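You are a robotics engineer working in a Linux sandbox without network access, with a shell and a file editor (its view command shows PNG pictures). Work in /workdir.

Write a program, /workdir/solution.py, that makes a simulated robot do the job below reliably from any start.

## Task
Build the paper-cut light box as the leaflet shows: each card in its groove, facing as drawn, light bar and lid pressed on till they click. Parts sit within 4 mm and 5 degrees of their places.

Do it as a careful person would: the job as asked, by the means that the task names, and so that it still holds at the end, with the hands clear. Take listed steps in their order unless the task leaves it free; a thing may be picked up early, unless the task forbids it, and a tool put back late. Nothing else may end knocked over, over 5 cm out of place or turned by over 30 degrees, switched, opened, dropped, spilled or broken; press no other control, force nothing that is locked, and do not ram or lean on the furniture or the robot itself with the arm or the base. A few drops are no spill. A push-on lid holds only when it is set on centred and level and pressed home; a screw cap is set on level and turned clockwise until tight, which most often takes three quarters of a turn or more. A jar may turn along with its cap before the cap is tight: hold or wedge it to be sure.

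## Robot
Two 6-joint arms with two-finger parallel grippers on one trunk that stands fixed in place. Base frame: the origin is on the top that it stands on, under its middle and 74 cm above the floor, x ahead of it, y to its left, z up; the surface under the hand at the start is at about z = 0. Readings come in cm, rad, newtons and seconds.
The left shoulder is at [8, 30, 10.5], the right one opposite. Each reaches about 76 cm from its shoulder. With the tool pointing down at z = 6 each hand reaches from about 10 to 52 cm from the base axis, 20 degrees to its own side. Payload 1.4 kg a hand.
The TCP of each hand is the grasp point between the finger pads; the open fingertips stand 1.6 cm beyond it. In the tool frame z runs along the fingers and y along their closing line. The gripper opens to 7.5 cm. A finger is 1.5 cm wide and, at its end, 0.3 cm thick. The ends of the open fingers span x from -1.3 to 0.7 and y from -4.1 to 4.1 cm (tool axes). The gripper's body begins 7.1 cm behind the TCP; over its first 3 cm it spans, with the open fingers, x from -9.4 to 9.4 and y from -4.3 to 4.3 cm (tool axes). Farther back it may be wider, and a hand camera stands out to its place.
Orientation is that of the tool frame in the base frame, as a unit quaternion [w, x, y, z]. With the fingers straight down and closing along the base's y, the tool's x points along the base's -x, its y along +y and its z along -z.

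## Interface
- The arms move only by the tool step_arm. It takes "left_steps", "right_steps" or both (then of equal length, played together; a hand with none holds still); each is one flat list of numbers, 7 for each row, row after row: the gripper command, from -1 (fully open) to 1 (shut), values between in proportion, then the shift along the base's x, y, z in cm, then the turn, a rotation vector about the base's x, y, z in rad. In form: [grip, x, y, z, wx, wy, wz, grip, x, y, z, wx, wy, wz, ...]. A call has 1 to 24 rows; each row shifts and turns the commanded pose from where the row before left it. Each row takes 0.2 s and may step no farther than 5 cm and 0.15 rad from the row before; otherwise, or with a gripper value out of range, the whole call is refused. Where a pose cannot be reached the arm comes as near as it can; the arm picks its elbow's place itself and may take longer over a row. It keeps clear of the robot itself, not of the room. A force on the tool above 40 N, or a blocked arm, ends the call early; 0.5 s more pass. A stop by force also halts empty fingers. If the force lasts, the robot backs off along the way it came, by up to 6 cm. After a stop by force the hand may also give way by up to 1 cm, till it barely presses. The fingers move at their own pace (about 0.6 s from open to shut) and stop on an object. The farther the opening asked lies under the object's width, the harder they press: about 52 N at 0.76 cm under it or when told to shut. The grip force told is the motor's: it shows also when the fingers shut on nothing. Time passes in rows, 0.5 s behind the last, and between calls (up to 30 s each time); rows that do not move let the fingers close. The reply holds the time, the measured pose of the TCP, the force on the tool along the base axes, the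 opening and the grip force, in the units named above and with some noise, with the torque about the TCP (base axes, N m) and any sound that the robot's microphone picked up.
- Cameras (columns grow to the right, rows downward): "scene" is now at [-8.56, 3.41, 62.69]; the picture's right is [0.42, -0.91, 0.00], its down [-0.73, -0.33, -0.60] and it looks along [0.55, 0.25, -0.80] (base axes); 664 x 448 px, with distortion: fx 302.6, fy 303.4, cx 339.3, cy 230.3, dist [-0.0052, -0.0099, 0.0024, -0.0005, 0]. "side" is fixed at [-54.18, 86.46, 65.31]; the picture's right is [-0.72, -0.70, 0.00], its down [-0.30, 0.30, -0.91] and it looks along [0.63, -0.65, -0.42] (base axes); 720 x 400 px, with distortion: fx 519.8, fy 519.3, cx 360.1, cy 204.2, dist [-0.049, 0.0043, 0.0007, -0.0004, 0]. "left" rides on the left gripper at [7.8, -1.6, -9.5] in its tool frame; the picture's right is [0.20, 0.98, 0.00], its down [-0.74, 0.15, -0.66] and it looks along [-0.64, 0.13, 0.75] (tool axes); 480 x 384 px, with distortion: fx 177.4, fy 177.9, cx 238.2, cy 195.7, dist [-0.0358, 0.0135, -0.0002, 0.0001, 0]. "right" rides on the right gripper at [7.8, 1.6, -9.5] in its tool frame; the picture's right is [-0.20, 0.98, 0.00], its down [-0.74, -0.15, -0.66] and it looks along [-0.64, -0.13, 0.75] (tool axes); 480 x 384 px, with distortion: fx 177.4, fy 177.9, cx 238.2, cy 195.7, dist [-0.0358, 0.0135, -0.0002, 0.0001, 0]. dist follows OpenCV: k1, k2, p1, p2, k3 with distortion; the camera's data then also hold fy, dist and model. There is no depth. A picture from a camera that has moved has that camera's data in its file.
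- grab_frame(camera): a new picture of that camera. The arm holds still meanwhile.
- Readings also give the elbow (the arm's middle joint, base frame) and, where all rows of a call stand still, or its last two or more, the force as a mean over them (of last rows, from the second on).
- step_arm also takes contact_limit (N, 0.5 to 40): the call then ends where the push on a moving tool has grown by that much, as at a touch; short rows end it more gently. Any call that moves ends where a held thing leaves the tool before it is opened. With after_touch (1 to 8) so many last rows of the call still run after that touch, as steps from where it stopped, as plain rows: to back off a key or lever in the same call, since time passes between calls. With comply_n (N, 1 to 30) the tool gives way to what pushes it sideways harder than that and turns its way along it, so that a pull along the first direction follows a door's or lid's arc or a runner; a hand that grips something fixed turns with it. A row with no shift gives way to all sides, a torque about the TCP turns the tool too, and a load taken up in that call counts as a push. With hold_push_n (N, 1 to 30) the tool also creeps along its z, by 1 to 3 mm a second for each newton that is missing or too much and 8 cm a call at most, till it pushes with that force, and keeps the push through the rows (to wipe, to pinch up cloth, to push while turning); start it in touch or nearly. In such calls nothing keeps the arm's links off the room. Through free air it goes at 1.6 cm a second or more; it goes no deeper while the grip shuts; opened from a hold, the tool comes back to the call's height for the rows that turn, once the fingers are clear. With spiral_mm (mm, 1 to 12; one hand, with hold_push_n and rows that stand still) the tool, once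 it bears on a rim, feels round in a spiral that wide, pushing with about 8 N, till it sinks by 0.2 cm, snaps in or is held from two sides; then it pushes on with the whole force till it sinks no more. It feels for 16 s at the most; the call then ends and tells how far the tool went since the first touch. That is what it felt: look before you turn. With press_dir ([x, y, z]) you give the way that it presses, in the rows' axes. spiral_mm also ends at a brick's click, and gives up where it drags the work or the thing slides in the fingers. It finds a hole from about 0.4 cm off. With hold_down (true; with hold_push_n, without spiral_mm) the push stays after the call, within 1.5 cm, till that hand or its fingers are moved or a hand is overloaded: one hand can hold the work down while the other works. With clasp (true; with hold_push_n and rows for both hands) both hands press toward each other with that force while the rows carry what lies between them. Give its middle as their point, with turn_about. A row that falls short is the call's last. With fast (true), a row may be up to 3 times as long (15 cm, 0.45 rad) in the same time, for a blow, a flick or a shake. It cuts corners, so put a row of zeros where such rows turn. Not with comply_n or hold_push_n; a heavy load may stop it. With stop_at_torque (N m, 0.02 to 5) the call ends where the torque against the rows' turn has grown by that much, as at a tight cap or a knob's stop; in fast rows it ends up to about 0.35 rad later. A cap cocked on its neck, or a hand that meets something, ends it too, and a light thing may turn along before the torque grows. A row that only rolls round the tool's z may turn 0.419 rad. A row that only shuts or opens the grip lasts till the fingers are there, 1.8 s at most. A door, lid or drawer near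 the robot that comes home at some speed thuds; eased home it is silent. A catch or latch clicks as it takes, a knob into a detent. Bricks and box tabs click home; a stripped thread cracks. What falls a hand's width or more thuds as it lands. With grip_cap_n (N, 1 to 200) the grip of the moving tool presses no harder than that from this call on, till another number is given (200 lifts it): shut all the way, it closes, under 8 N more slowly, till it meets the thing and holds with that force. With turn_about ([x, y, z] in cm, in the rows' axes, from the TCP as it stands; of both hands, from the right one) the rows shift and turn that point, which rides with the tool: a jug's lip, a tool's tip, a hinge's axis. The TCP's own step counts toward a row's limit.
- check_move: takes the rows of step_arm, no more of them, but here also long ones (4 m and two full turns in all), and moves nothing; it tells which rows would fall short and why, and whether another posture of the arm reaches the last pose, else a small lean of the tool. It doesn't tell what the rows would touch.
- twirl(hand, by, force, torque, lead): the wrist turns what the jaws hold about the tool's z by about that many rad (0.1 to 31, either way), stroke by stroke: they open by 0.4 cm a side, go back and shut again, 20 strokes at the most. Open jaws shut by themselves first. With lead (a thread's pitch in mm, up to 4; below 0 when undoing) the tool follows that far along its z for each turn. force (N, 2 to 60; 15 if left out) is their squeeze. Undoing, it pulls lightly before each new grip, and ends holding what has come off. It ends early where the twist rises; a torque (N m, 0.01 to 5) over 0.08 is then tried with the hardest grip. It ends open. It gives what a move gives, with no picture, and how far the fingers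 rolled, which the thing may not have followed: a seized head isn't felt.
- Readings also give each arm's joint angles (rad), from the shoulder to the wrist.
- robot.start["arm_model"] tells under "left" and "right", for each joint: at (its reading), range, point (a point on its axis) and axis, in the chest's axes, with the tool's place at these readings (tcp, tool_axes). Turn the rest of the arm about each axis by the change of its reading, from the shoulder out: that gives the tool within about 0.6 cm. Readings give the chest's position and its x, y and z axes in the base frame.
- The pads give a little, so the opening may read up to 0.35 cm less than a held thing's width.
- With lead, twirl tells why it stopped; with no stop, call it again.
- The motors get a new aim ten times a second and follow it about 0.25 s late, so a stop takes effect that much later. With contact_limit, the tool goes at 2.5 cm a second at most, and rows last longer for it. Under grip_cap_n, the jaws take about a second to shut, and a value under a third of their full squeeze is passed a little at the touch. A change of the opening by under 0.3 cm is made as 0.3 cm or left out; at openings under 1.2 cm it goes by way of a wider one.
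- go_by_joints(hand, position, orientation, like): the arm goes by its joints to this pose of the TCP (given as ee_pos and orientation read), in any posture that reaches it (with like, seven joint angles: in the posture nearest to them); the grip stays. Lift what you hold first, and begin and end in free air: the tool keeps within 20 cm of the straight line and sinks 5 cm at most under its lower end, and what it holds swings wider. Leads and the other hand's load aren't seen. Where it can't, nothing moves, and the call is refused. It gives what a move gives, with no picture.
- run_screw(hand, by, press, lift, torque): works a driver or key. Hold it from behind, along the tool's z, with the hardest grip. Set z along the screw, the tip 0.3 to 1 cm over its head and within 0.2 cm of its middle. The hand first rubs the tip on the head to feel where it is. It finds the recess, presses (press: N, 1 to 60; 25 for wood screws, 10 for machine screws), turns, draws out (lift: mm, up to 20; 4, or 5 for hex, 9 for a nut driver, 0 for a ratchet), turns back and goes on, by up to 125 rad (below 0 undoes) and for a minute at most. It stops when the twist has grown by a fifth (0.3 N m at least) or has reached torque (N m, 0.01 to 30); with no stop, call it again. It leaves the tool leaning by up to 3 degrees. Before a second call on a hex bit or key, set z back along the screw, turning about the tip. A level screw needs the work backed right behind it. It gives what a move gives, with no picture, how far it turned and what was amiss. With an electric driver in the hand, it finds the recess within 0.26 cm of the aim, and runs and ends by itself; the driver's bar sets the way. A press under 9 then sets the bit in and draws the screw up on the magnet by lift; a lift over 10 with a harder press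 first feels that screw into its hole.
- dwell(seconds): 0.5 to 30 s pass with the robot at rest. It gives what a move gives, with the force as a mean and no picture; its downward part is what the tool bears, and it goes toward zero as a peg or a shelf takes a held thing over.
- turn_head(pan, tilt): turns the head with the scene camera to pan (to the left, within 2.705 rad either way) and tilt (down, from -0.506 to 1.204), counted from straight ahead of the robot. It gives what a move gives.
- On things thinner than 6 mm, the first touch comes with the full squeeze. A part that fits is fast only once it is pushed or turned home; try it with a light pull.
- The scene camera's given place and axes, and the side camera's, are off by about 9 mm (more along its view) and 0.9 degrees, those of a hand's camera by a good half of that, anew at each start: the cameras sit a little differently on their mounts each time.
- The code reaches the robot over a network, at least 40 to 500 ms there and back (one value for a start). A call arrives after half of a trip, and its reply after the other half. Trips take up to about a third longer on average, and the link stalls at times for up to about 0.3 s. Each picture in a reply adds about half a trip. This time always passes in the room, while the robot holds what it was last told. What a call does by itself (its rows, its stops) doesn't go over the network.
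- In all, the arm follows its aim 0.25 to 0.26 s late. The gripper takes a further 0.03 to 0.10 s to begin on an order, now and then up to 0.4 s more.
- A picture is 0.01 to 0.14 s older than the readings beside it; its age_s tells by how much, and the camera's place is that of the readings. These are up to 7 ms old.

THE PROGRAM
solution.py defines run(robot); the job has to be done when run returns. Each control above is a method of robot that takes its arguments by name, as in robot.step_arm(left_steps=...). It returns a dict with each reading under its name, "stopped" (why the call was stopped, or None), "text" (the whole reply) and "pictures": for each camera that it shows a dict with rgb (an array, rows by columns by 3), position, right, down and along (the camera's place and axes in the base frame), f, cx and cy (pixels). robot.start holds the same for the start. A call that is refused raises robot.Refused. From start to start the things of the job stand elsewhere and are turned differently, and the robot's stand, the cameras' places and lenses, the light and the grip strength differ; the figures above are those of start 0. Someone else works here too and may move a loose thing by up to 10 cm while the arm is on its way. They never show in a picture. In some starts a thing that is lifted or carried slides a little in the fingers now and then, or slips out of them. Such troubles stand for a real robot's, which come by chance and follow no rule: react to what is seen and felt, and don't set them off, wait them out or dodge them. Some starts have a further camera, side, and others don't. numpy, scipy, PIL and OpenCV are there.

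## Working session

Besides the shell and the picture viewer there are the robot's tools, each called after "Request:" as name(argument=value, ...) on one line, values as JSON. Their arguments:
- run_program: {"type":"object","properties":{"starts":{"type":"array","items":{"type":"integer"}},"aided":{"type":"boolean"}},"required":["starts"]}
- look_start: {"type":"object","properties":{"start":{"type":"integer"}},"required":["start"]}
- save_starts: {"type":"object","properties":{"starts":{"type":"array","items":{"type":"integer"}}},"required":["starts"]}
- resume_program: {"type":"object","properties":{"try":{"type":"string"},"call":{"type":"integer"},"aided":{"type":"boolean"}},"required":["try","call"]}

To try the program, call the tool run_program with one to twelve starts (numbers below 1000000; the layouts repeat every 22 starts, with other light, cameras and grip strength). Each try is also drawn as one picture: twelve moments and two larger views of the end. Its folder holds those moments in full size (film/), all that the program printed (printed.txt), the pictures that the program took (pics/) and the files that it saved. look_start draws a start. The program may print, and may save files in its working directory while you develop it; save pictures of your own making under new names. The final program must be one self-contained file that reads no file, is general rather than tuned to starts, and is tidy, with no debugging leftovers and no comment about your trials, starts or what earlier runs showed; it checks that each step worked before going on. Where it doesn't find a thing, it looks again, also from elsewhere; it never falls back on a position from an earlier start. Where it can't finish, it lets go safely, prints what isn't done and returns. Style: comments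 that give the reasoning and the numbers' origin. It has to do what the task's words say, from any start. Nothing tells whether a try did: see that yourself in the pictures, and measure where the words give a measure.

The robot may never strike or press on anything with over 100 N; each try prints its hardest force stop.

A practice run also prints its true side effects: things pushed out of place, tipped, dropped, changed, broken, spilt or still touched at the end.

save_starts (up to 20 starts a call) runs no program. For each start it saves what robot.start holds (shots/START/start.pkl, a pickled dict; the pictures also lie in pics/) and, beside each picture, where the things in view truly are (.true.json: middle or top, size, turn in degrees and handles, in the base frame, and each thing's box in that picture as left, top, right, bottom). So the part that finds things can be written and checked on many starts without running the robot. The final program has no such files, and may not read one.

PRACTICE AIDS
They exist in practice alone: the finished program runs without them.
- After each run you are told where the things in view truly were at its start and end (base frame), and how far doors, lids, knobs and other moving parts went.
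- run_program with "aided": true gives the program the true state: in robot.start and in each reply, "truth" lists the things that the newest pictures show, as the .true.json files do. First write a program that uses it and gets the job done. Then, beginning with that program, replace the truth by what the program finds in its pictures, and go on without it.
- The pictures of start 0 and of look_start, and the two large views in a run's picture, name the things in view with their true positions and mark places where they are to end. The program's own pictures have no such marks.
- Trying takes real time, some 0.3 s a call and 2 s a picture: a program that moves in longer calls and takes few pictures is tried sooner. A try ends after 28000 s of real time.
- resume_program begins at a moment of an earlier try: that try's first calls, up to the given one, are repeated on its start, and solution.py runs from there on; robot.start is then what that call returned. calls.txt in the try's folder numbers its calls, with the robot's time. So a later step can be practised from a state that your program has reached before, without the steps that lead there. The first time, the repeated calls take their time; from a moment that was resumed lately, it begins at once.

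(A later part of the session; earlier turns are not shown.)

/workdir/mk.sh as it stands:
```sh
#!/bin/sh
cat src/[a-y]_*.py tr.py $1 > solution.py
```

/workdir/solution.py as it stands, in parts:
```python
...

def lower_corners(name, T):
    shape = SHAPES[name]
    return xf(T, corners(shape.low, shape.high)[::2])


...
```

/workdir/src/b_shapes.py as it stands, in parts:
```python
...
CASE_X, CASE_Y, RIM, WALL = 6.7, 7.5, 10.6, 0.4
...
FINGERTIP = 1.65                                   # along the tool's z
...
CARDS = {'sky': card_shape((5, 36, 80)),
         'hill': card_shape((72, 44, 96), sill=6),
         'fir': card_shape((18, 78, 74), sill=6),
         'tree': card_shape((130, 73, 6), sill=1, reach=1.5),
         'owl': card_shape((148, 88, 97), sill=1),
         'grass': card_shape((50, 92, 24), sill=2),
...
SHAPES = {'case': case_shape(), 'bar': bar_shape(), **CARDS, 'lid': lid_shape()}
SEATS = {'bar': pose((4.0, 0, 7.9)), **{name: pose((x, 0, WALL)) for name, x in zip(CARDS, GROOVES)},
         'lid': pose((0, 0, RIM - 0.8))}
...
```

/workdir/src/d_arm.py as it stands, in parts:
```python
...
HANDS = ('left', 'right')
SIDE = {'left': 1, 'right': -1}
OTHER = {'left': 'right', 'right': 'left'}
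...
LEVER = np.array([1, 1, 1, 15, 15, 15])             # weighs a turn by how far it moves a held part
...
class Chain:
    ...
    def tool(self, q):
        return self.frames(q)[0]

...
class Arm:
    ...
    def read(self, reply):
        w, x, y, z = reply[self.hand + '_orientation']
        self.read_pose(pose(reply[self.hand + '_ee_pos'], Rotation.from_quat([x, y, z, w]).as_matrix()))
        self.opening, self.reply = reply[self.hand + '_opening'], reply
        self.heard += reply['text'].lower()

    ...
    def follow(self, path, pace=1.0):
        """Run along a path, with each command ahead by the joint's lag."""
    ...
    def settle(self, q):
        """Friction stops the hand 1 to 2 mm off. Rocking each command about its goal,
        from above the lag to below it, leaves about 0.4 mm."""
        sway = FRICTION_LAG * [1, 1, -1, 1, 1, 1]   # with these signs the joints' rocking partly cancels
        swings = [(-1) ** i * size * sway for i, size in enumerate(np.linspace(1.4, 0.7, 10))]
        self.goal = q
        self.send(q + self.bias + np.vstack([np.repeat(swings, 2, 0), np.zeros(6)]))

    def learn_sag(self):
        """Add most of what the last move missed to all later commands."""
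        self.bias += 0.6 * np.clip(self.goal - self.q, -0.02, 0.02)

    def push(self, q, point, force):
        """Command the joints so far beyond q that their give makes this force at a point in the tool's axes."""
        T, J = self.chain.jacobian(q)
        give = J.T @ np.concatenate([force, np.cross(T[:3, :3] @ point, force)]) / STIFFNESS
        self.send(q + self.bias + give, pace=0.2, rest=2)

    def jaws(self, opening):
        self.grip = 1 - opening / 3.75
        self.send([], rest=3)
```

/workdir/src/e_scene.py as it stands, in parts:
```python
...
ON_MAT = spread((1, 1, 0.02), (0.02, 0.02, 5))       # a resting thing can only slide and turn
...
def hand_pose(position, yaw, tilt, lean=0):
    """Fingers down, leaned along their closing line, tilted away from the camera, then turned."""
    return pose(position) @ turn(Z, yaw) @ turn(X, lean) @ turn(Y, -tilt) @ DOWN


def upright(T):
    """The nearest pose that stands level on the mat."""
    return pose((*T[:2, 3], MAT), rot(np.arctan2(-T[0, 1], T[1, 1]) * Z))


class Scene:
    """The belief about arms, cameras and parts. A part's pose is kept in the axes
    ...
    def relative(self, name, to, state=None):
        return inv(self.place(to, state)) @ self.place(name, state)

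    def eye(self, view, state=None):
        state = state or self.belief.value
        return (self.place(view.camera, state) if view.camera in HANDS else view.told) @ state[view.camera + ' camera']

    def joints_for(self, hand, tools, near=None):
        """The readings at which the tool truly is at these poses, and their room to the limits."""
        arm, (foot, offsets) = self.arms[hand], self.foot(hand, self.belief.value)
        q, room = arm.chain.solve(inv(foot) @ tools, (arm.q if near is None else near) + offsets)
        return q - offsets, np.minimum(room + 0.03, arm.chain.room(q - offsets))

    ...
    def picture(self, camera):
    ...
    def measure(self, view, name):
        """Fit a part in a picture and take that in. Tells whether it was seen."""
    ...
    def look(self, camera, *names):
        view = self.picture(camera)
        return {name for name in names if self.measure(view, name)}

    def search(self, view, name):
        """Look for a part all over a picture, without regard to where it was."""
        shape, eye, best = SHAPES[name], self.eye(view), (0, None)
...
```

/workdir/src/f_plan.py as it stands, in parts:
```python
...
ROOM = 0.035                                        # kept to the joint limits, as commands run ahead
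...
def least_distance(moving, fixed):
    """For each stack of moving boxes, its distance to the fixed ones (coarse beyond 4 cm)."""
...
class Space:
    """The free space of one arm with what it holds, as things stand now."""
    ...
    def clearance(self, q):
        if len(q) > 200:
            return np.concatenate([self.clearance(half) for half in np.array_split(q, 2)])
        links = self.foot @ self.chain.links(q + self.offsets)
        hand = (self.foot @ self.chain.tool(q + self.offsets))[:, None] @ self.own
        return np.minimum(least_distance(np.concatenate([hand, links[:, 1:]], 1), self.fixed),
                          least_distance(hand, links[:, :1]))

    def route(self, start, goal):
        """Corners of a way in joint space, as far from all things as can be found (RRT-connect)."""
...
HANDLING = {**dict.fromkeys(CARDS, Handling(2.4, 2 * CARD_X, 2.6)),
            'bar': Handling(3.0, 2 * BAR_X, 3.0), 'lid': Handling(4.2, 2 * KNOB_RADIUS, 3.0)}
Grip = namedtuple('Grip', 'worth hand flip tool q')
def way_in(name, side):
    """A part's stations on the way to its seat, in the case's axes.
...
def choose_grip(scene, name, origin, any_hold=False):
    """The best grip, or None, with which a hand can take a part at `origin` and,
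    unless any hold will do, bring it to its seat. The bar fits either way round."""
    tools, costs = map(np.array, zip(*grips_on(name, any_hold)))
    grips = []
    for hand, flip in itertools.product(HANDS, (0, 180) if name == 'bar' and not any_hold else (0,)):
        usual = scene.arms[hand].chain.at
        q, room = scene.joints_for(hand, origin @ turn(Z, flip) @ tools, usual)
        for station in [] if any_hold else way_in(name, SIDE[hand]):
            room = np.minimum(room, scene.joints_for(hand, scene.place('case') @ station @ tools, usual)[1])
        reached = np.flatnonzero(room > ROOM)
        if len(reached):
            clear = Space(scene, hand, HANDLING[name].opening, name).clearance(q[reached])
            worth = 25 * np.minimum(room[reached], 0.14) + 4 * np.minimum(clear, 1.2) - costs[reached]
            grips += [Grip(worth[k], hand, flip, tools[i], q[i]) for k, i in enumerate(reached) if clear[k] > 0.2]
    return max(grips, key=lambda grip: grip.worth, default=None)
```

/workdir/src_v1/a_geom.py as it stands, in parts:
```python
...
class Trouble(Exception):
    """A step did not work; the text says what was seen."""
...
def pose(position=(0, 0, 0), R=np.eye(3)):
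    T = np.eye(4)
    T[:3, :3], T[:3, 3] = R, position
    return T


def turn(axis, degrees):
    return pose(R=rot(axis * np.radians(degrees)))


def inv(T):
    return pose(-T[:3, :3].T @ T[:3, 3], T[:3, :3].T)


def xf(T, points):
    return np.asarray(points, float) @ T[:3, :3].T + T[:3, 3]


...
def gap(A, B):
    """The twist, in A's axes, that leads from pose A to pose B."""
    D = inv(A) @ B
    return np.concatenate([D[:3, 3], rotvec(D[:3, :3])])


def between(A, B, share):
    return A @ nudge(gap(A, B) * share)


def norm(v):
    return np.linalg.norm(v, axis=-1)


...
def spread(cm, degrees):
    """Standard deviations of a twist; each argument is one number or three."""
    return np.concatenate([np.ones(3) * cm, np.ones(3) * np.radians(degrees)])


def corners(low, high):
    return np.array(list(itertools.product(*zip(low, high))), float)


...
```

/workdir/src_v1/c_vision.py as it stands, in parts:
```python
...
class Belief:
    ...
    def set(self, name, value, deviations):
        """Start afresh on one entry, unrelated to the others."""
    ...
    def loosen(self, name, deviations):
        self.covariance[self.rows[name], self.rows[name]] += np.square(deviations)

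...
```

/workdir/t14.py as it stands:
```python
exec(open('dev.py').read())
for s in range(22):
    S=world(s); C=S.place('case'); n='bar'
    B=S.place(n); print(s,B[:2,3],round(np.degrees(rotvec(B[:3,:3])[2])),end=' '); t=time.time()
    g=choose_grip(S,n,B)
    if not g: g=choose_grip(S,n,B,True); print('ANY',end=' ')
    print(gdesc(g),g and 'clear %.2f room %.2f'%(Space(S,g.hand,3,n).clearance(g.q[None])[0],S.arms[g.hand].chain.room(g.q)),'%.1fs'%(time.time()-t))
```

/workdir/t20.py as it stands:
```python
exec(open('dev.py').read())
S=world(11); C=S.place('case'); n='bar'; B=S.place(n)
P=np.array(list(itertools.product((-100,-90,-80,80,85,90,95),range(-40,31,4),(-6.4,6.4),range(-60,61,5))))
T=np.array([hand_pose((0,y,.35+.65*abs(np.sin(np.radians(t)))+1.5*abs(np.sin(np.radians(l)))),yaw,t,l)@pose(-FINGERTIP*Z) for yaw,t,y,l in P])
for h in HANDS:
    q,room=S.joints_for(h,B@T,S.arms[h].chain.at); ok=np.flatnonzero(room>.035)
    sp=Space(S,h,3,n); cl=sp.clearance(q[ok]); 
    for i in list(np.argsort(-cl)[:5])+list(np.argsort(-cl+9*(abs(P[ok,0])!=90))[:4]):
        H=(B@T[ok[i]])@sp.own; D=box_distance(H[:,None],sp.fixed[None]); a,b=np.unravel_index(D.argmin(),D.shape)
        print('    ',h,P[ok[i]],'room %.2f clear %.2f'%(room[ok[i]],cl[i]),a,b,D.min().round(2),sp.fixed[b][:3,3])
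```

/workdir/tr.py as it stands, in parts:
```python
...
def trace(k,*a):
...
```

```bash
cd /workdir && sed -i 's/g\.lean/round(np.degrees(np.arcsin(T[2,1])))/' dev.py tr.py && cat > src/g_job.py <<'EOF'
# -------------------------------------------------------------------- the job

def lower_corners(name, T):
    shape = SHAPES[name]
    return xf(T, corners(shape.low, shape.high)[::2])


def offset_from(name, T, goal):
    """How far a part's lower corners are from where they should be, by axis."""
    return np.abs(lower_corners(name, T) - lower_corners(name, goal)).max(0)


class Builder:
    def __init__(self, robot):
        self.robot, self.scene = robot, Scene(robot)
        self.arms, self.belief, self.carrier = self.scene.arms, self.scene.belief, self.scene.carrier

    # Moving.

    def joints(self, hand, T):
        q, room = self.scene.joints_for(hand, T)
        if np.min(room) < 0.015:
            raise Trouble(f'a pose is out of the {hand} arm\'s reach')
        return q

    def travel(self, hand, T):
        """Through free space; the repeated corners keep the arm from cutting them."""
        arm, q = self.arms[hand], self.joints(hand, T)
        if norm(q - arm.q) > 0.04:
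            arm.follow(np.repeat(Space(self.scene, hand).route(arm.q, q), 2, 0), pace=0.8)

    def straight(self, hand, *tools, pace=0.3):
        line = [self.scene.place(hand)]
        for T in tools:
            start, count = line[-1], int(norm(gap(line[-1], T) * LEVER) / 0.6) + 2
            line += [between(start, T, share) for share in np.linspace(0, 1, count + 1)[1:]]
        self.arms[hand].follow(self.joints(hand, np.array(line[1:])), pace)

    def raised(self, hand, T, rise):
        """A pose above this one. Where the wrist is near its limit, the tool
        swings about the fingertips as it rises, in the plane of the fingers."""
        options = np.array([pose(rise * Z) @ T @ pose(FINGERTIP * Z) @ turn(Y, swing) @ pose(-FINGERTIP * Z)
                            for swing in (0, 4, -4, 8, -8, 12, -12, 16, 20)])
        return options[np.minimum(self.scene.joints_for(hand, options)[1], 0.06).argmax()]

    def rise(self, hand, height):
        self.straight(hand, self.raised(hand, self.scene.place(hand), height))

    def tool_for(self, name, goal):
        """The tool pose that puts a held part at a pose in the case's axes."""
        return self.scene.place('case') @ goal @ inv(self.belief[name])

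    def carry(self, name, *goals):
        self.straight(self.carrier[name], *[self.tool_for(name, goal) for goal in goals])

    def hold_camera(self, hand, position, yaw, tilt):
        """Go to a pose to look from, or to the nearest free one."""
        changes = np.array(list(itertools.product((0, 3), (0, 10, 20), (0, -15, 15))))
        options = np.array([hand_pose(position + up * Z, yaw, tilt + more, lean) for up, more, lean in changes])
        q, room = self.scene.joints_for(hand, options)
        free = (room > ROOM) & (Space(self.scene, hand).clearance(q) > 1.5)
        if free.any():
            self.travel(hand, options[free.argmax()])

    def park(self, hand):
        """High over its own side, where the arm hides nothing from the head."""
        self.travel(hand, PARKED[hand])

    # Finding.

    def survey(self):
        scene = self.scene
        for hand, arm in self.arms.items():
            self.straight(hand, pose(3 * Z) @ scene.place(hand) @ turn(Y, -8), pace=0.5)
            arm.follow([self.joints(hand, PARKED[hand])])
        for pan, tilt in ((0.2, 1.0), (0.6, 1.15), (-0.3, 1.1)):
            self.robot.turn_head(pan=pan, tilt=tilt)
            view = scene.picture('scene')
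            if scene.search(view, 'case'):
                break
        else:
            raise Trouble('the case was not found')
        for name in ('lid', *CARDS, 'bar'):
            scene.search(view, name)
        # Two close looks at the case tell how each arm's readings are off.
        for hand, side in SIDE.items():
            for back, yaw in ((12, 50), (3, 90)):
                self.hold_camera(hand, xf(scene.place('case'), (3, back * side, 20)), -yaw * side, 35)
                scene.look(hand, 'case')
            self.park(hand)

    def find(self, name):
        """With the head first, then from above the mat's corners and from behind the case."""
        scene = self.scene

        def spotted(camera):
            view = scene.picture(camera)
            scene.measure(view, 'case')
            return (name in self.carrier and scene.measure(view, name)) or scene.search(view, name)

        for hand in HANDS:
            self.park(hand)
        if spotted('scene'):
            return
        for hand, side in SIDE.items():
            for x, y, yaw in LOOKOUTS:
                self.hold_camera(hand, xf(scene.place('case'), (x, y * side, 16)), yaw * side, 0)
                if spotted(hand):
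                    return
            self.park(hand)
        raise Trouble(f'the {name} was not found')

    # Taking and putting down.

    def resting(self, name):
        """A card wobbles in its rack, and is taken as if upright."""
        return upright(self.scene.place(name)) if name in CARDS else self.scene.place(name)

    def take(self, name, grip):
        scene, hand, arm, how = self.scene, grip.hand, self.arms[grip.hand], HANDLING[name]
        trace('grip', name, grip)

        def goal():
            return self.resting(name) @ turn(Z, grip.flip) @ grip.tool

        def miss():
            if name not in scene.look(hand, name, 'case'):
                del self.carrier[name]
                raise Trouble(f'the {name} is not where it was')
            trace('note', 'grasp miss', gap(scene.place(hand), goal()))
            return np.abs(gap(scene.place(hand), goal())[:3])

        self.park(OTHER[hand])
        arm.jaws(how.opening)
        self.travel(hand, self.raised(hand, goal(), how.rise))
        miss()
        if Space(scene, hand, how.opening, name).clearance(self.joints(hand, goal())[None]) < 0.1:
            raise Trouble(f'seen from near, this grip on the {name} is not free')
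        for height, tolerance in ((1.7, 0.2), (0, 0.25)):
            for _ in range(3):
                self.straight(hand, self.raised(hand, goal(), height) if height else goal())
                miss()
                if norm((arm.chain.tool(arm.goal) - arm.chain.tool(arm.q))[:3, 3]) < tolerance:
                    break
                arm.learn_sag()
        arm.jaws(how.width + 0.7)
        arm.jaws(0)
        trace('note', 'opening', arm.opening)
        # A leaning hand may roll the bar toward its pads.
        self.belief.set(name, inv(grip.tool), spread((0.1, 0.3, 0.3), (2, 1.5 + 25 * abs(grip.tool[2, 1]), 2)))
        self.carrier[name] = hand
        self.rise(hand, how.rise)
        self.watch(name, 3)

    def watch(self, name, slide=1.0):
        """Look at a held part and the case; gives the part's pose in the case's axes."""
        scene, hand = self.scene, self.carrier[name]
        self.belief.loosen(name, slide * spread((0.005, 0.04, 0.04), (0.3, 0.08, 0.08)))
        self.belief.loosen('case', ON_MAT * 0.03)
        if self.arms[hand].opening < HANDLING[name].width - 0.6 or name not in scene.look(hand, 'case', name):
            del self.carrier[name]
            raise Trouble(f'the {name} is not in the fingers')
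        for camera in ('scene', OTHER[hand]) if name == 'lid' else ('scene',):
            scene.look(camera, 'case', name)
        trace('held', name)
        return scene.relative(name, 'case')

    def let_go(self, name, place, carrier):
        hand = self.carrier[name]
        self.arms[hand].jaws(HANDLING[name].width + 1.1)
        self.belief.set(name, place, spread((0.05, 0.1, 0.3), (1, 0.3, 0.2)) if carrier else ON_MAT / 2)
        self.carrier[name] = carrier
        self.rise(hand, 3.5)
        self.belief.set('case', upright(self.scene.place('case')), ON_MAT * 0.2)
        return [name in self.scene.look(camera, 'case', name) for camera in (hand, 'scene')]

    def put_aside(self, name):
        """Lay the bar or the lid on the mat behind the case, where it can be gripped best."""
        scene, hand, spots = self.scene, self.carrier[name], []
        space = Space(scene, hand, HANDLING[name].opening, name)
        for x, y, yaw in itertools.product((14, 16.3), (-20, -8, 0, 6), (0, -20, 20, 180, 160, -160)):
            spot = pose((x, y, 0)) @ turn(Z, yaw)
            place = scene.place('case') @ spot
            q, room = scene.joints_for(hand, self.tool_for(name, spot))
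            if (room > 0.1 and space.clearance(q[None]) > 0.8
                    and least_distance((place @ SHAPES[name].boxes)[None], space.fixed) > 0.5):
                grip = choose_grip(scene, name, place)
                spots.append((grip.worth if grip else -99, spot))
        if not spots:
            raise Trouble(f'there is no free place for the {name}')
        spot = max(spots, key=lambda pair: pair[0])[1]
        trace('note', 'aside', gap(np.eye(4), spot), len(spots))
        self.travel(hand, self.raised(hand, self.tool_for(name, spot), 2.5))
        self.line_up(name, pose(0.7 * Z) @ spot, (0.5, 0.5, 0.25))
        self.carry(name, spot)
        self.let_go(name, scene.place('case') @ spot, None)

    def fetch(self, name):
        """Take a part so that it can be fitted; out of a tight place, in two goes."""
        self.find(name)
        grip = choose_grip(self.scene, name, self.resting(name))
        if grip is None and name not in CARDS:
            grip = choose_grip(self.scene, name, self.resting(name), any_hold=True)
            if grip:
                self.take(name, grip)
                self.put_aside(name)
                grip = choose_grip(self.scene, name, self.resting(name))
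        if grip is None:
            raise Trouble(f'no hand can get at the {name}')
        self.take(name, grip)

    # Fitting.

    def line_up(self, name, goal, tolerance, rock=False):
        """Bring a held part to a pose and correct it until the cameras see it there."""
        hand = self.carrier[name]
        for count in range(7):
            if rock and count:
                self.arms[hand].settle(self.joints(hand, self.tool_for(name, goal)))
            else:
                self.carry(name, goal)
            miss = offset_from(name, self.watch(name), goal)
            trace('note', 'line up', miss)
            if (miss < np.multiply(tolerance, 1 + count / 12)).all():
                return
            if miss.max() > 0.7 and not rock:
                break
            self.arms[hand].learn_sag()
        raise Trouble(f'the {name} stays {miss.round(1)} cm off its way')

    def lead_in(self, name):
        hand = self.carrier[name]
        hover, *stations = way_in(name, SIDE[hand])
        self.travel(hand, self.raised(hand, self.tool_for(name, hover), 0.8))
        if name == 'lid':
            # The lid hides the case from the hand that holds it, so the other hand looks from the side.
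            self.hold_camera(OTHER[hand], xf(self.scene.place('case'), (2, -18 * SIDE[hand], 7)), 75 * SIDE[hand], 25)
        self.watch(name, 3)
        self.line_up(name, hover, (0.1, 0.1, 0.3) if name == 'lid' else (0.1, 0.17, 0.3), rock=True)
        if name != 'lid':
            dipped, at_wall, entered, _ = stations
            self.carry(name, dipped)
            self.line_up(name, at_wall, (0.16, 0.16, 0.3))
            self.line_up(name, entered, (0.3, 0.35, 0.45))

    def press_home(self, name):
        """Press straight down, harder each time, until it clicks; catches take 5 to 25 N."""
        hand, arm = self.carrier[name], self.arms[self.carrier[name]]
        arm.heard = ''
        self.carry(name, SEATS[name])
        self.watch(name)
        q = self.joints(hand, self.tool_for(name, SEATS[name]))
        for force in (6, 12, 18, 24, 30):
            arm.push(q, self.belief[name][:3, 3], -force * Z)
            self.watch(name)
            if 'click' in arm.heard:
                break
        arm.push(q, np.zeros(3), np.zeros(3))
        self.watch(name)

    def fit(self, name):
        if self.carrier.get(name) not in HANDS:
            self.fetch(name)
        self.lead_in(name)
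        if name in CARDS:
            # The fingers stop just over the rim, as there is no room for them to open
            # between cards. The card slides the last 1.6 cm down its grooves.
            self.line_up(name, way_in(name, 1)[-1], (0.3, 0.35, 0.5))
            tip = xf(SEATS[name] @ inv(self.belief[name]), FINGERTIP * Z)
            self.line_up(name, pose((RIM + 0.3 - tip[2]) * Z) @ SEATS[name], (0.4, 0.4, 0.5))
        else:
            self.press_home(name)
        seen = self.let_go(name, SEATS[name], 'case')
        trace('note', 'SEATED ' + name, seen, gap(SEATS[name], self.belief[name]))


EOF
python - <<'EOF'
p='src/g_job.py'; s=open(p).read()
s=s.replace("""def lower_corners(""","""PARKED = {hand: hand_pose((37, 30 * side, 23), 0, 28) for hand, side in SIDE.items()}
LOOKOUTS = ((13, 23, -60), (15, 9, 60), (-3, 9, 95), (-1, 33, -50), (-3, 2, -90))     # x, y from the case; yaw


def lower_corners(""",1)
open(p,'w').write(s)
p='src/e_scene.py'; s=open(p).read()
s=s.replace("""    def joints_for(self, hand, tools, near=None):""","""    def joints_for(self, hand, tools):""")
s=s.replace("(arm.q if near is None else near) + offsets)","arm.chain.at)")
s=s.replace("""            self.measure(view, name)
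        return name in self.carrier""","""            self.measure(view, name)
            if name in CARDS:
                self.racks[name] = upright(self.place(name))
        return name in self.carrier""")
open(p,'w').write(s)
p='src/f_plan.py'; s=open(p).read()
s=s.replace("        usual = scene.arms[hand].chain.at\n","").replace(", usual)",")")
open(p,'w').write(s)
EOF
cat > x2.py <<'EOF'
@traced
def run(robot):
    B=Builder(robot); B.survey()
    for n in ('bar','lid'): B.fit(n)
EOF
./mk.sh x2.py; python t14.py
```

```text
0 [17.7 32.1] 4 left yaw -90 tilt 3 y -1.0 lean 0 worth 6.0 clear 0.70 room 0.46 0.1s
1 [19.8 33.2] 3 ANY left yaw 90 tilt 6 y 2.0 lean -15 worth 2.4 clear 0.27 room 0.38 1.2s
2 [16.6 26.8] 3 right yaw 90 tilt 26 y 0.0 lean 0 worth 5.8 clear 0.63 room 0.52 0.1s
3 [17.6 43.3] 23 ANY left yaw 90 tilt -6 y 0.0 lean 0 worth 7.2 clear 1.10 room 0.56 0.9s
4 [17.6 39.1] -17 left yaw -90 tilt 24 y 1.0 lean 0 worth 6.0 clear 0.67 room 0.39 0.1s
5 [45.  34.1] -14 left yaw -90 tilt 14 y 0.0 lean 0 worth 8.3 clear 1.30 room 0.55 0.1s
6 [40.8 40.9] -10 left yaw -90 tilt 3 y -1.0 lean 0 worth 6.5 clear 0.83 room 0.51 0.1s
7 [41.2 17.5] 5 ANY right yaw 90 tilt 29 y -2.0 lean 0 worth 7.8 clear 1.21 room 0.22 1.2s
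8 [18.1 33.2] 8 left yaw -90 tilt 3 y -1.0 lean 0 worth 4.5 clear 0.31 room 0.48 0.1s
9 [19.3 40.6] 1 ANY left yaw 90 tilt -6 y 2.0 lean 0 worth 7.0 clear 1.10 room 0.56 1.0s
10 [38.3 15. ] 5 right yaw 90 tilt 21 y -1.0 lean 0 worth 8.2 clear 1.31 room 0.17 0.1s
11 [26.  23.7] -86 ANY None None 1.2s
12 [17.5 29.7] -6 left yaw -90 tilt 18 y -1.0 lean 0 worth 5.9 clear 0.62 room 0.36 0.1s
13 [38.9 17.2] -28 left yaw -90 tilt 14 y 0.0 lean 0 worth 8.3 clear 1.23 room 0.54 0.1s
14 [43.  30.8] -2 left yaw -90 tilt 14 y 0.0 lean 0 worth 8.3 clear 1.30 room 0.42 0.1s
15 [18.5 34.3] 8 ANY left yaw 90 tilt 0 y 4.0 lean -5 worth 6.4 clear 1.12 room 0.51 1.0s
16 [17.8 32.9] 6 left yaw -90 tilt 3 y -1.0 lean 0 worth 5.6 clear 0.60 room 0.47 0.1s
17 [17.4 29.6] 2 left yaw -90 tilt 14 y 1.0 lean 0 worth 5.5 clear 0.50 room 0.37 0.1s
18 [16.8 33.1] 19 left yaw -90 tilt 14 y 1.0 lean 0 worth 4.9 clear 0.36 room 0.36 0.1s
19 [19.2 33.7] 8 ANY left yaw 90 tilt 0 y 4.0 lean -10 worth 5.1 clear 0.95 room 0.47 1.1s
20 [19.7 33.6] 2 ANY left yaw 90 tilt 12 y 6.4 lean -20 worth 2.9 clear 0.89 room 0.37 1.1s
21 [41.5 23.5] 7 left yaw -90 tilt 18 y 1.0 lean 0 worth 3.4 clear 0.21 room 0.10 0.1s
```

```bash
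cd /workdir && python - <<'EOF'
p='src/f_plan.py'; s=open(p).read()
s=s.replace("4 * np.minimum(clear, 1.2)","8 * np.minimum(clear, 1)")
s=s.replace("""            grips += [Grip(worth[k], hand, flip, tools[i], q[i]) for k, i in enumerate(reached) if clear[k] > 0.2]
""","""            free = clear > (0.2 if any_hold else 0.55)
            grips += [Grip(merit, hand, flip, tools[i], q[i]) for merit, i in zip(worth[free], reached[free])]
""")
open(p,'w').write(s)
EOF
sed -i 's/(0,y,.35+/(0,y,.2+/; s/(-100,-90,-80,80,85,90,95),range(-40,31,4)/(80,85,90),range(-21,1,3)/; s/^for h in HANDS/for h in ["left"]/; s/\[:5\]/[:9]/' t20.py; python t20.py; ./mk.sh x2.py
```

```text
Traceback (most recent call last):
  File "/workdir/t20.py", line 6, in <module>
    q,room=S.joints_for(h,B@T,S.arms[h].chain.at); ok=np.flatnonzero(room>.035)
           ~~~~~~~~~~~~^^^^^^^^^^^^^^^^^^^^^^^^^^
TypeError: Scene.joints_for() takes 3 positional arguments but 4 were given
```

Request:
run_program(starts=[0,1,14], aided=true)

```text
start 0: the program ran to its end; ended at 137 s after 74 calls; force stops 0; side effects: none; picture: runs/014_start0/film.png
truly, at the start (base frame, cm): scalloped mount middle [27.3, 33.5, 5.9], turned -90.0 degrees; grass layer middle [32.4, 33.5, 5.9], turned -90.0 degrees; owl layer middle [18.3, -7.5, 5.9], turned -90.0 degrees; tree layer middle [22.8, 33.5, 5.9], turned -90.0 degrees; fir layer middle [28.2, -7.5, 5.9], turned -90.0 degrees; hill layer middle [23.4, -7.5, 5.9], turned -90.0 degrees; sky layer middle [37.0, 33.5, 5.9], turned -90.0 degrees; battery light bar middle [17.7, 32.1, 1.7], turned -86.0 degrees; light box lid middle [38.7, -7.4, 2.4], turned -89.0 degrees; washi tape roll middle [42.9, -41.0, 1.7], turned -90.0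 degrees; pink page frame middle [27.5, -29.5, 1.9], turned -90.0 degrees; light box case middle [25.0, 13.0, 6.2], turned -90.0 degrees; sequin pot middle [42.9, -49.0, 2.0], turned -90.0 degrees; teal cover front middle [26.9, -46.9, 3.3], turned to 12.0 degrees (shut 90.0, open 0.0); light box leaflet middle [59.5, 14.9, 13.3], turned -90.0 degrees; teal cover spine middle [26.9, -54.8, 1.9], turned to -0.0 degrees (shut 90.0, open 0.0)
truly, at the end (base frame, cm): scalloped mount middle [27.3, 33.5, 5.9], turned -90.0 degrees; grass layer middle [32.4, 33.5, 5.9], turned -90.0 degrees; owl layer middle [18.3, -7.5, 5.9], turned -90.0 degrees; tree layer middle [22.9, 33.5, 5.9], turned -90.0 degrees; fir layer middle [28.2, -7.5, 5.9], turned -90.0 degrees; hill layer middle [23.4, -7.5, 5.9], turned -90.0 degrees; sky layer middle [37.0, 33.5, 5.9], turned -90.0 degrees; battery light bar middle [28.9, 13.0, 10.4], turned 91.0 degrees; light box lid middle [38.7, -7.4, 2.4], turned -89.0 degrees; pink page frame middle [27.5, -29.5, 1.9], turned -90.0 degrees; washi tape roll middle [42.9, -41.0, 1.7], turned -90.0 degrees; teal cover front middle [26.9, -46.9, 3.3], turned to 12.0 degrees (shut 90.0, open 0.0); light box case middle [25.0, 13.0, 6.2], turned -90.0 degrees; sequin pot middle [42.9, -49.0, 2.0], turned -90.0 degrees; light box leaflet middle [59.5, 14.9, 13.3], turned -90.0 degrees; teal cover spine middle [26.9, -54.8, 1.9], turned to -0.0 degrees (shut 90.0, open 0.0)
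truly, parts that move: teal cover front turns from 90 (shut) to 0 (open) degrees: 12 at the start, 12 to 12 on the way, 12 at the end; teal cover spine turns from 90 (shut) to 0 (open) degrees: -0 at the start, -0 to -0 on the way, -0 at the end
~^^^^^^^^^^^^^
  File "solution.py", line 705, in jaws
    self.send([], rest=3)
    ~~~~~~~~~^^^^^^^^^^^^
  File "solution.py", line 661, in send
    raise Trouble(f'the {self.hand} arm was stopped: {reply["stopped"] or "it fell short"}')
<run_path>.Trouble: the left arm was stopped: it fell short

start 1: the program ran to its end; ended at 311 s after 179 calls; force stops 0; side effects: none; picture: runs/014_start1/film.png
truly, at the start (base frame, cm): scalloped mount middle [27.3, 33.5, 5.9], turned -90.0 degrees; grass layer middle [32.4, 33.5, 5.9], turned -90.0 degrees; owl layer middle [18.3, -7.5, 5.9], turned -90.0 degrees; tree layer middle [22.8, 33.5, 5.9], turned -90.0 degrees; fir layer middle [28.2, -7.5, 5.9], turned -90.0 degrees; hill layer middle [23.4, -7.5, 5.9], turned -90.0 degrees; sky layer middle [37.0, 33.5, 5.9], turned -90.0 degrees; battery light bar middle [19.8, 33.2, 1.7], turned -87.0 degrees; light box lid middle [39.4, -4.7, 2.4], turned -93.0 degrees; washi tape roll middle [42.9, -41.0, 1.7], turned -90.0 degrees; pink page frame middle [27.5, -29.5, 1.9], turned -90.0 degrees; sequin pot middle [42.9, -49.0, 2.0], turned -90.0 degrees; light box case middle [25.0, 13.0, 6.2], turned -90.0 degrees; teal cover front middle [26.9, -46.9, 3.3], turned to 12.0 degrees (shut 90.0, open 0.0); light box leaflet middle [58.6, 13.0, 13.3], turned -90.0 degrees; teal cover spine middle [26.9, -54.8, 1.9], turned to -0.0 degrees (shut 90.0, open 0.0)
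truly, at the end (base frame, cm): scalloped mount middle [27.3, 33.5, 5.9], turned -90.0 degrees; grass layer middle [32.4, 33.5, 5.9], turned -90.0 degrees; owl layer middle [18.3, -7.5, 5.9], turned -90.0 degrees; tree layer middle [22.8, 33.5, 5.9], turned -90.0 degrees; fir layer middle [28.2, -7.5, 5.9], turned -90.0 degrees; hill layer middle [23.4, -7.5, 5.9], turned -90.0 degrees; sky layer middle [37.0, 33.5, 5.9], turned -90.0 degrees; battery light bar middle [28.9, 13.1, 10.4], turned -89.0 degrees; light box lid middle [25.0, 13.0, 12.2], turned -90.0 degrees; light box case middle [25.0, 13.0, 6.2], turned -90.0 degrees; pink page frame middle [27.5, -29.5, 1.9], turned -90.0 degrees; washi tape roll middle [42.9, -41.0, 1.7], turned -90.0 degrees; teal cover front middle [26.9, -46.9, 3.3], turned to 12.0 degrees (shut 90.0, open 0.0); sequin pot middle [42.9, -49.0, 2.0], turned -90.0 degrees; teal cover spine middle [26.9, -54.8, 1.9], turned to -0.0 degrees (shut 90.0, open 0.0); light box leaflet middle [58.6, 13.0, 13.3], turned -90.0 degrees
truly, parts that move: teal cover front turns from 90 (shut) to 0 (open) degrees: 12 at the start, 12 to 12 on the way, 12 at the end; teal cover spine turns from 90 (shut) to 0 (open) degrees: -0 at the start, -0 to -0 on the way, -0 at the end

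start 14: the program ran to its end; ended at 102 s after 44 calls; force stops 0; side effects: lb lamp is still touched; picture: runs/014_start14/film.png
truly, at the start (base frame, cm): scalloped mount middle [27.3, 33.5, 5.9], turned -90.0 degrees; grass layer middle [32.4, 33.5, 5.9], turned -90.0 degrees; owl layer middle [18.3, -7.5, 5.9], turned -90.0 degrees; tree layer middle [22.8, 33.5, 5.9], turned -90.0 degrees; fir layer middle [28.2, -7.5, 5.9], turned -90.0 degrees; hill layer middle [23.4, -7.5, 5.9], turned -90.0 degrees; sky layer middle [37.0, 33.5, 5.9], turned -90.0 degrees; battery light bar middle [43.0, 30.8, 1.7], turned 88.0 degrees; light box lid middle [37.6, -6.2, 2.4], turned -91.0 degrees; washi tape roll middle [42.9, -41.0, 1.7], turned -90.0 degrees; pink page frame middle [27.5, -29.5, 1.9], turned -90.0 degrees; sequin pot middle [42.9, -49.0, 2.0], turned -90.0 degrees; light box case middle [25.0, 13.0, 6.2], turned -90.0 degrees; teal cover front middle [26.9, -46.9, 3.3], turned to 12.0 degrees (shut 90.0, open 0.0); light box leaflet middle [58.6, 13.0, 13.3], turned -90.0 degrees; teal cover spine middle [26.9, -54.8, 1.9], turned to -0.0 degrees (shut 90.0, open 0.0)
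truly, at the end (base frame, cm): scalloped mount middle [27.3, 33.5, 5.9], turned -90.0 degrees; grass layer middle [32.4, 33.5, 5.9], turned -90.0 degrees; owl layer middle [18.3, -7.5, 5.9], turned -90.0 degrees; tree layer middle [22.8, 33.5, 5.9], turned -90.0 degrees; fir layer middle [28.2, -7.5, 5.9], turned -90.0 degrees; hill layer middle [23.4, -7.5, 5.9], turned -90.0 degrees; sky layer middle [37.0, 33.5, 5.9], turned -90.0 degrees; battery light bar middle [28.9, 13.2, 12.2], turned 91.0 degrees; light box lid middle [37.6, -6.2, 2.4], turned -91.0 degrees; light box case middle [25.0, 13.0, 6.2], turned -90.0 degrees; pink page frame middle [27.5, -29.5, 1.9], turned -90.0 degrees; washi tape roll middle [42.9, -41.0, 1.7], turned -90.0 degrees; teal cover front middle [26.9, -46.9, 3.3], turned to 12.0 degrees (shut 90.0, open 0.0); sequin pot middle [42.9, -49.0, 2.0], turned -90.0 degrees; light box leaflet middle [58.6, 13.0, 13.3], turned -90.0 degrees; teal cover spine middle [26.9, -54.8, 1.9], turned to -0.0 degrees (shut 90.0, open 0.0)
truly, parts that move: teal cover front turns from 90 (shut) to 0 (open) degrees: 12 at the start, 12 to 12 on the way, 12 at the end; teal cover spine turns from 90 (shut) to 0 (open) degrees: -0 at the start, -0 to -0 on the way, -0 at the end
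ine 1268, in lead_in
    self.line_up(name, at_wall, (0.16, 0.16, 0.3))
    ~~~~~~~~~~~~^^^^^^^^^^^^^^^^^^^^^^^^^^^^^^^^^^
  File "solution.py", line 1254, in line_up
    raise Trouble(f'the {name} stays {miss.round(1)} cm off its way')
<run_path>.Trouble: the bar stays [0.1 0.1 0.8] cm off its way
```

```bash
cd /workdir && cat > tt.sh <<'EOF'
#!/bin/sh
# short trace
grep -v "  fit\|cand\|File \"\|~~\|^    " runs/$1/trace.txt | sed 's/ sd \[[^]]*\]//; s/ case \[[^]]*\]//; s/  */ /g; s/ offs.*//; s/ room .*//' | cut -c1-${2:-170}
EOF
chmod +x tt.sh; ./tt.sh 014_start1 | tail -n +8; echo; ./tt.sh 014_start0 330| tail -n 14; echo;  ./tt.sh 014_start14 | tail -n 8
```

```text
[32 92s] opening 1.53
[35 95s] held bar ends [-9.19 13.21 -7.28] [-9.87 27.09 -7.44] rot [-0.61 -1.57 2.79] F [0.6, 0.6, -5.0]
[35 95s] aside [ 14. 0. 0. 0. 0. 160.] 12
[40 114s] held bar ends [ 12.22 6.61 -10.28] [ 7.55 -6.48 -10.27] rot [ 0.9 -0.07 160.34] F [-0.2, -1.7, 2.7]
[40 114s] line up [0.15 0.08 0.39]
[43 118s] held bar ends [ 12.32 6.61 -10.25] [ 7.59 -6.46 -10.32] rot [ 0.63 -0.55 160.1 ] F [8.3, -4.9, 0.2]
[43 118s] line up [0.05 0.08 0.43]
[46 121s] held bar ends [ 12.27 6.53 -10.19] [ 7.52 -6.54 -10.31] rot [ 0.84 -0.81 160.04] F [8.1, -4.5, -0.5]
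[46 121s] line up [0.11 0.01 0.41]
[49 124s] held bar ends [ 12.28 6.49 -10.2 ] [ 7.48 -6.55 -10.25] rot [ 0.8 -0.48 159.82] F [6.8, -6.0, -0.5]
[49 124s] line up [0.14 0.04 0.36]
[52 127s] held bar ends [ 12.54 6.52 -10.13] [ 7.69 -6.51 -10.04] rot [ -0.22 0.57 159.58] F [8.1, -6.8, 0.2]
[52 127s] line up [0.16 0.03 0.24]
[57 135s] == grip bar left yaw -90 tilt 14 y 0.0 lean 0 worth 11.5
[61 147s] grasp miss [ 0.87 -0.12 3.14 -0.77 0.43 0.19]
[63 150s] grasp miss [ 0.6 0.18 2.14 -1.09 -0.19 0.48]
[65 152s] grasp miss [ 0.57 -0.03 1.99 -0.26 -0.24 0.23]
[67 154s] grasp miss [ 0.39 0.35 1.71 -0.59 -0.29 0.12]
[69 157s] grasp miss [ 0.04 -0.1 0.01 -0.03 0.17 -0.02]
[71 161s] opening 1.51
[74 164s] held bar ends [12.12 6.84 -7.94] [ 7.59 -6.3 -8.23] rot [ -1.27 -1.5 160.96] F [-0.1, 1.2, -4.9]
[78 174s] held bar ends [-0.76 -6.38 2.61] [-0.77 7.48 1.52] rot [-4.5 -2.96 0.17] F [5.8, -2.2, 2.4]
[81 178s] held bar ends [-0.2 -6.93 1.66] [-0.1 6.92 0.48] rot [-4.9 -3.63 -0.27] F [-1.3, -0.7, 3.1]
[81 178s] line up [0.1 0.17 0.49]
[84 184s] held bar ends [-0.28 -7.07 2.12] [-0.19 6.77 0.77] rot [-5.58 -3.83 -0.17] F [0.4, -1.1, -1.6]
[84 184s] line up [0.19 0.02 0.08]
[87 191s] held bar ends [-0.18 -7.05 2.26] [-0.09 6.76 0.73] rot [-6.34 -4.1 -0.14] F [0.3, -1.2, 0.1]
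[87 191s] line up [0.09 0.02 0.11]
[91 196s] held bar ends [-0.07 -6.81 0.48] [ 0.01 7.01 -0.98] rot [-6.03 -1.93 -0.24] F [0.1, -2.5, 2.1]
[91 196s] line up [0.02 0.05 0.08]
[94 200s] held bar ends [-0.1 -6.86 -1.28] [-0.12 7.03 -1.8 ] rot [-2.14 -0.37 0.12] F [-4.1, 4.8, -4.1]
[94 200s] line up [0.12 0.04 0.11]
[97 204s] held bar ends [-0.09 -6.87 -1.68] [-0.15 7.03 -1.91] rot [-0.97 -0.68 0.24] F [-1.7, 3.2, 9.6]
[100 207s] held bar ends [-0.08 -6.84 -1.69] [-0.14 7.06 -1.91] rot [-0.9 -0.72 0.23] F [-2.6, 2.7, 7.5]
[103 210s] held bar ends [-0.08 -6.82 -1.72] [-0.14 7.07 -1.93] rot [-0.83 -0.76 0.24] F [-0.5, 0.3, 14.3]
[104 214s] !! ['heard: snap']
[106 214s] held bar ends [-0.09 -6.84 -1.85] [-0.12 7.06 -2. ] rot [-0.61 -0.72 0.14] F [-1.7, -0.6, 20.2]
[109 218s] held bar ends [-0.09 -6.83 -1.89] [-0.11 7.07 -2.03] rot [-0.55 -0.65 0.09] F [-1.9, 0.1, 22.5]
[112 221s] held bar ends [-0.09 -6.82 -1.88] [-0.12 7.08 -2. ] rot [-0.49 -0.76 0.11] F [0.5, -1.2, 30.5]
[115 226s] held bar ends [-0.09 -6.81 -1.84] [-0.11 7.09 -2. ] rot [-0.67 -0.89 0.07] F [-0.8, 1.7, 3.1]
[119 233s] SEATED bar [True, True] [-0.05 -0.01 0.57 0.61 -0.09 0.11]
[121 239s] == grip lid left yaw -119 tilt 14 y 0.0 lean 0 worth 11.5
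[124 247s] grasp miss [ 0.62 -0.11 3.23 0.09 -0.29 -0.03]
[126 250s] grasp miss [ 0.14 -0.04 0.97 -0.81 -0.08 0.26]
[128 252s] grasp miss [ 0.29 -0.06 1.42 -0.3 0.12 0.14]
[130 254s] grasp miss [ 0.27 0.08 1.55 -0.13 -0.06 0.09]
[132 256s] grasp miss [-0.04 0.01 0.09 -0.06 -0.09 0.13]
[134 260s] opening 1.89
[138 263s] held lid ends [ 13.82 -25.75 -6.37] [14.75 -9.98 -6.54] rot [-0.64 -1.15 -3.36] F [-9.5, 10.7, -4.9]
[143 272s] held lid ends [-0.52 -7.5 1.74] [-0.61 8.3 1.77] rot [ 0.09 -0.08 0.34] F [6.8, -1.8, 2.3]
[147 276s] held lid ends [-0.06 -7.89 0.8 ] [-0.02 7.91 0.73] rot [-0.26 -0.67 -0.15] F [-1.1, -1.5, 2.0]
[147 276s] line up [0.06 0.03 0.18]
[151 280s] held lid ends [ 0.05 -7.84 -0.78] [ 0.07 7.96 -0.8 ] rot [-0.09 -0.43 -0.07] F [-0.8, -0.3, 2.6]
[155 284s] held lid ends [ 0.04 -7.83 -0.81] [ 0.05 7.97 -0.8 ] rot [ 0.03 -0.42 -0.03] F [1.9, -0.7, 2.7]
[159 287s] held lid ends [ 0.06 -7.81 -0.84] [ 0.06 7.99 -0.83] rot [ 0.05 -0.4 -0.01] F [1.1, -1.9, 8.6]
[163 291s] held lid ends [ 0.06 -7.84 -0.92] [ 0.09 7.96 -0.89] rot [ 0.11 -0.44 -0.09] F [1.5, -2.7, 14.8]
[167 295s] held lid ends [ 0.14 -7.84 -1.01] [ 0.15 7.96 -0.96] rot [ 0.2 -0.47 -0.03] F [0.9, -0.7, 18.2]
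[171 298s] held lid ends [ 0.17 -7.82 -1.2 ] [ 0.17 7.98 -1.08] rot [ 0.45 -0.36 -0.02] F [1.9, -1.1, 22.8]
[175 303s] held lid ends [ 0.33 -7.82 -0.93] [ 0.32 7.98 -0.86] rot [ 0.26 -0.2 0.02] F [-0.2, 0.3, -3.2]
[179 310s] SEATED lid [True, True] [ 0.02 0.02 -0.09 0.06 -0.22 -0.02]
[179 310s] cpu 59.376383315

[52 112s] held bar ends [-0.05 -6.98 -1.88] [-0.05 6.92 -1.93] rot [-0.23 -0.62 0.01] F [0.3, 0.1, 8.4]
[55 115s] held bar ends [-0.04 -7.01 -1.94] [-0.05 6.89 -1.93] rot [ 0.07 -0.52 0.07] F [-1.9, 1.1, 13.2]
[56 117s] !! ['heard: snap']
[58 117s] held bar ends [-0.05 -6.99 -2.02] [-0.09 6.91 -1.97] rot [ 0.2 -0.36 0.13] F [-0.8, 1.2, 19.4]
[61 119s] held bar ends [-0.05 -6.99 -2.03] [-0.09 6.91 -1.96] rot [ 0.3 -0.33 0.16] F [-0.6, 0.7, 25.8]
[64 121s] held bar ends [-0.03 -6.98 -2.1 ] [-0.09 6.92 -1.99] rot [ 0.43 -0.15 0.23] F [-0.5, -0.4, 30.3]
[67 125s] held bar ends [-0.04 -6.99 -1.96] [-0.07 6.91 -1.94] rot [ 0.1 -0.5 0.12] F [-0.6, 1.3, 2.5]
[71 130s] SEATED bar [True, True] [-0.05 -0.05 0.54 0.63 -0.09 0.09]
[73 135s] == grip lid left yaw -90 tilt 14 y 0.0 lean 0 worth 11.5
[74 137s] !! ["left hand out of reach, approached as far as the arm can: row 1 (row 1: the arm can't take that pose from this posture; short by 0.0 cm and 0.07 rad)"]
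[74 137s] Traceback (most recent call last):
<run_path>.Trouble: the left arm was stopped: it fell short

[74 137s] cpu 51.325327011

[41 98s] held bar ends [-0.08 -6.81 1.15] [-0.1 7.03 -0.21] rot [-5.58 -2.2 0.21] F [-3.8, -1.5, 7.0]
[41 98s] line up [0.1 0.05 0.7 ]
[44 101s] held bar ends [-0.13 -6.84 0.61] [-0.13 7.05 -0.1 ] rot [-2.91 -2.2 0.05] F [-2.2, -2.0, 7.7]
[44 101s] line up [0.13 0.07 0.8 ]
[44 101s] Traceback (most recent call last):
<run_path>.Trouble: the bar stays [0.1 0.1 0.8] cm off its way

[44 101s] cpu 38.318314150999996
```

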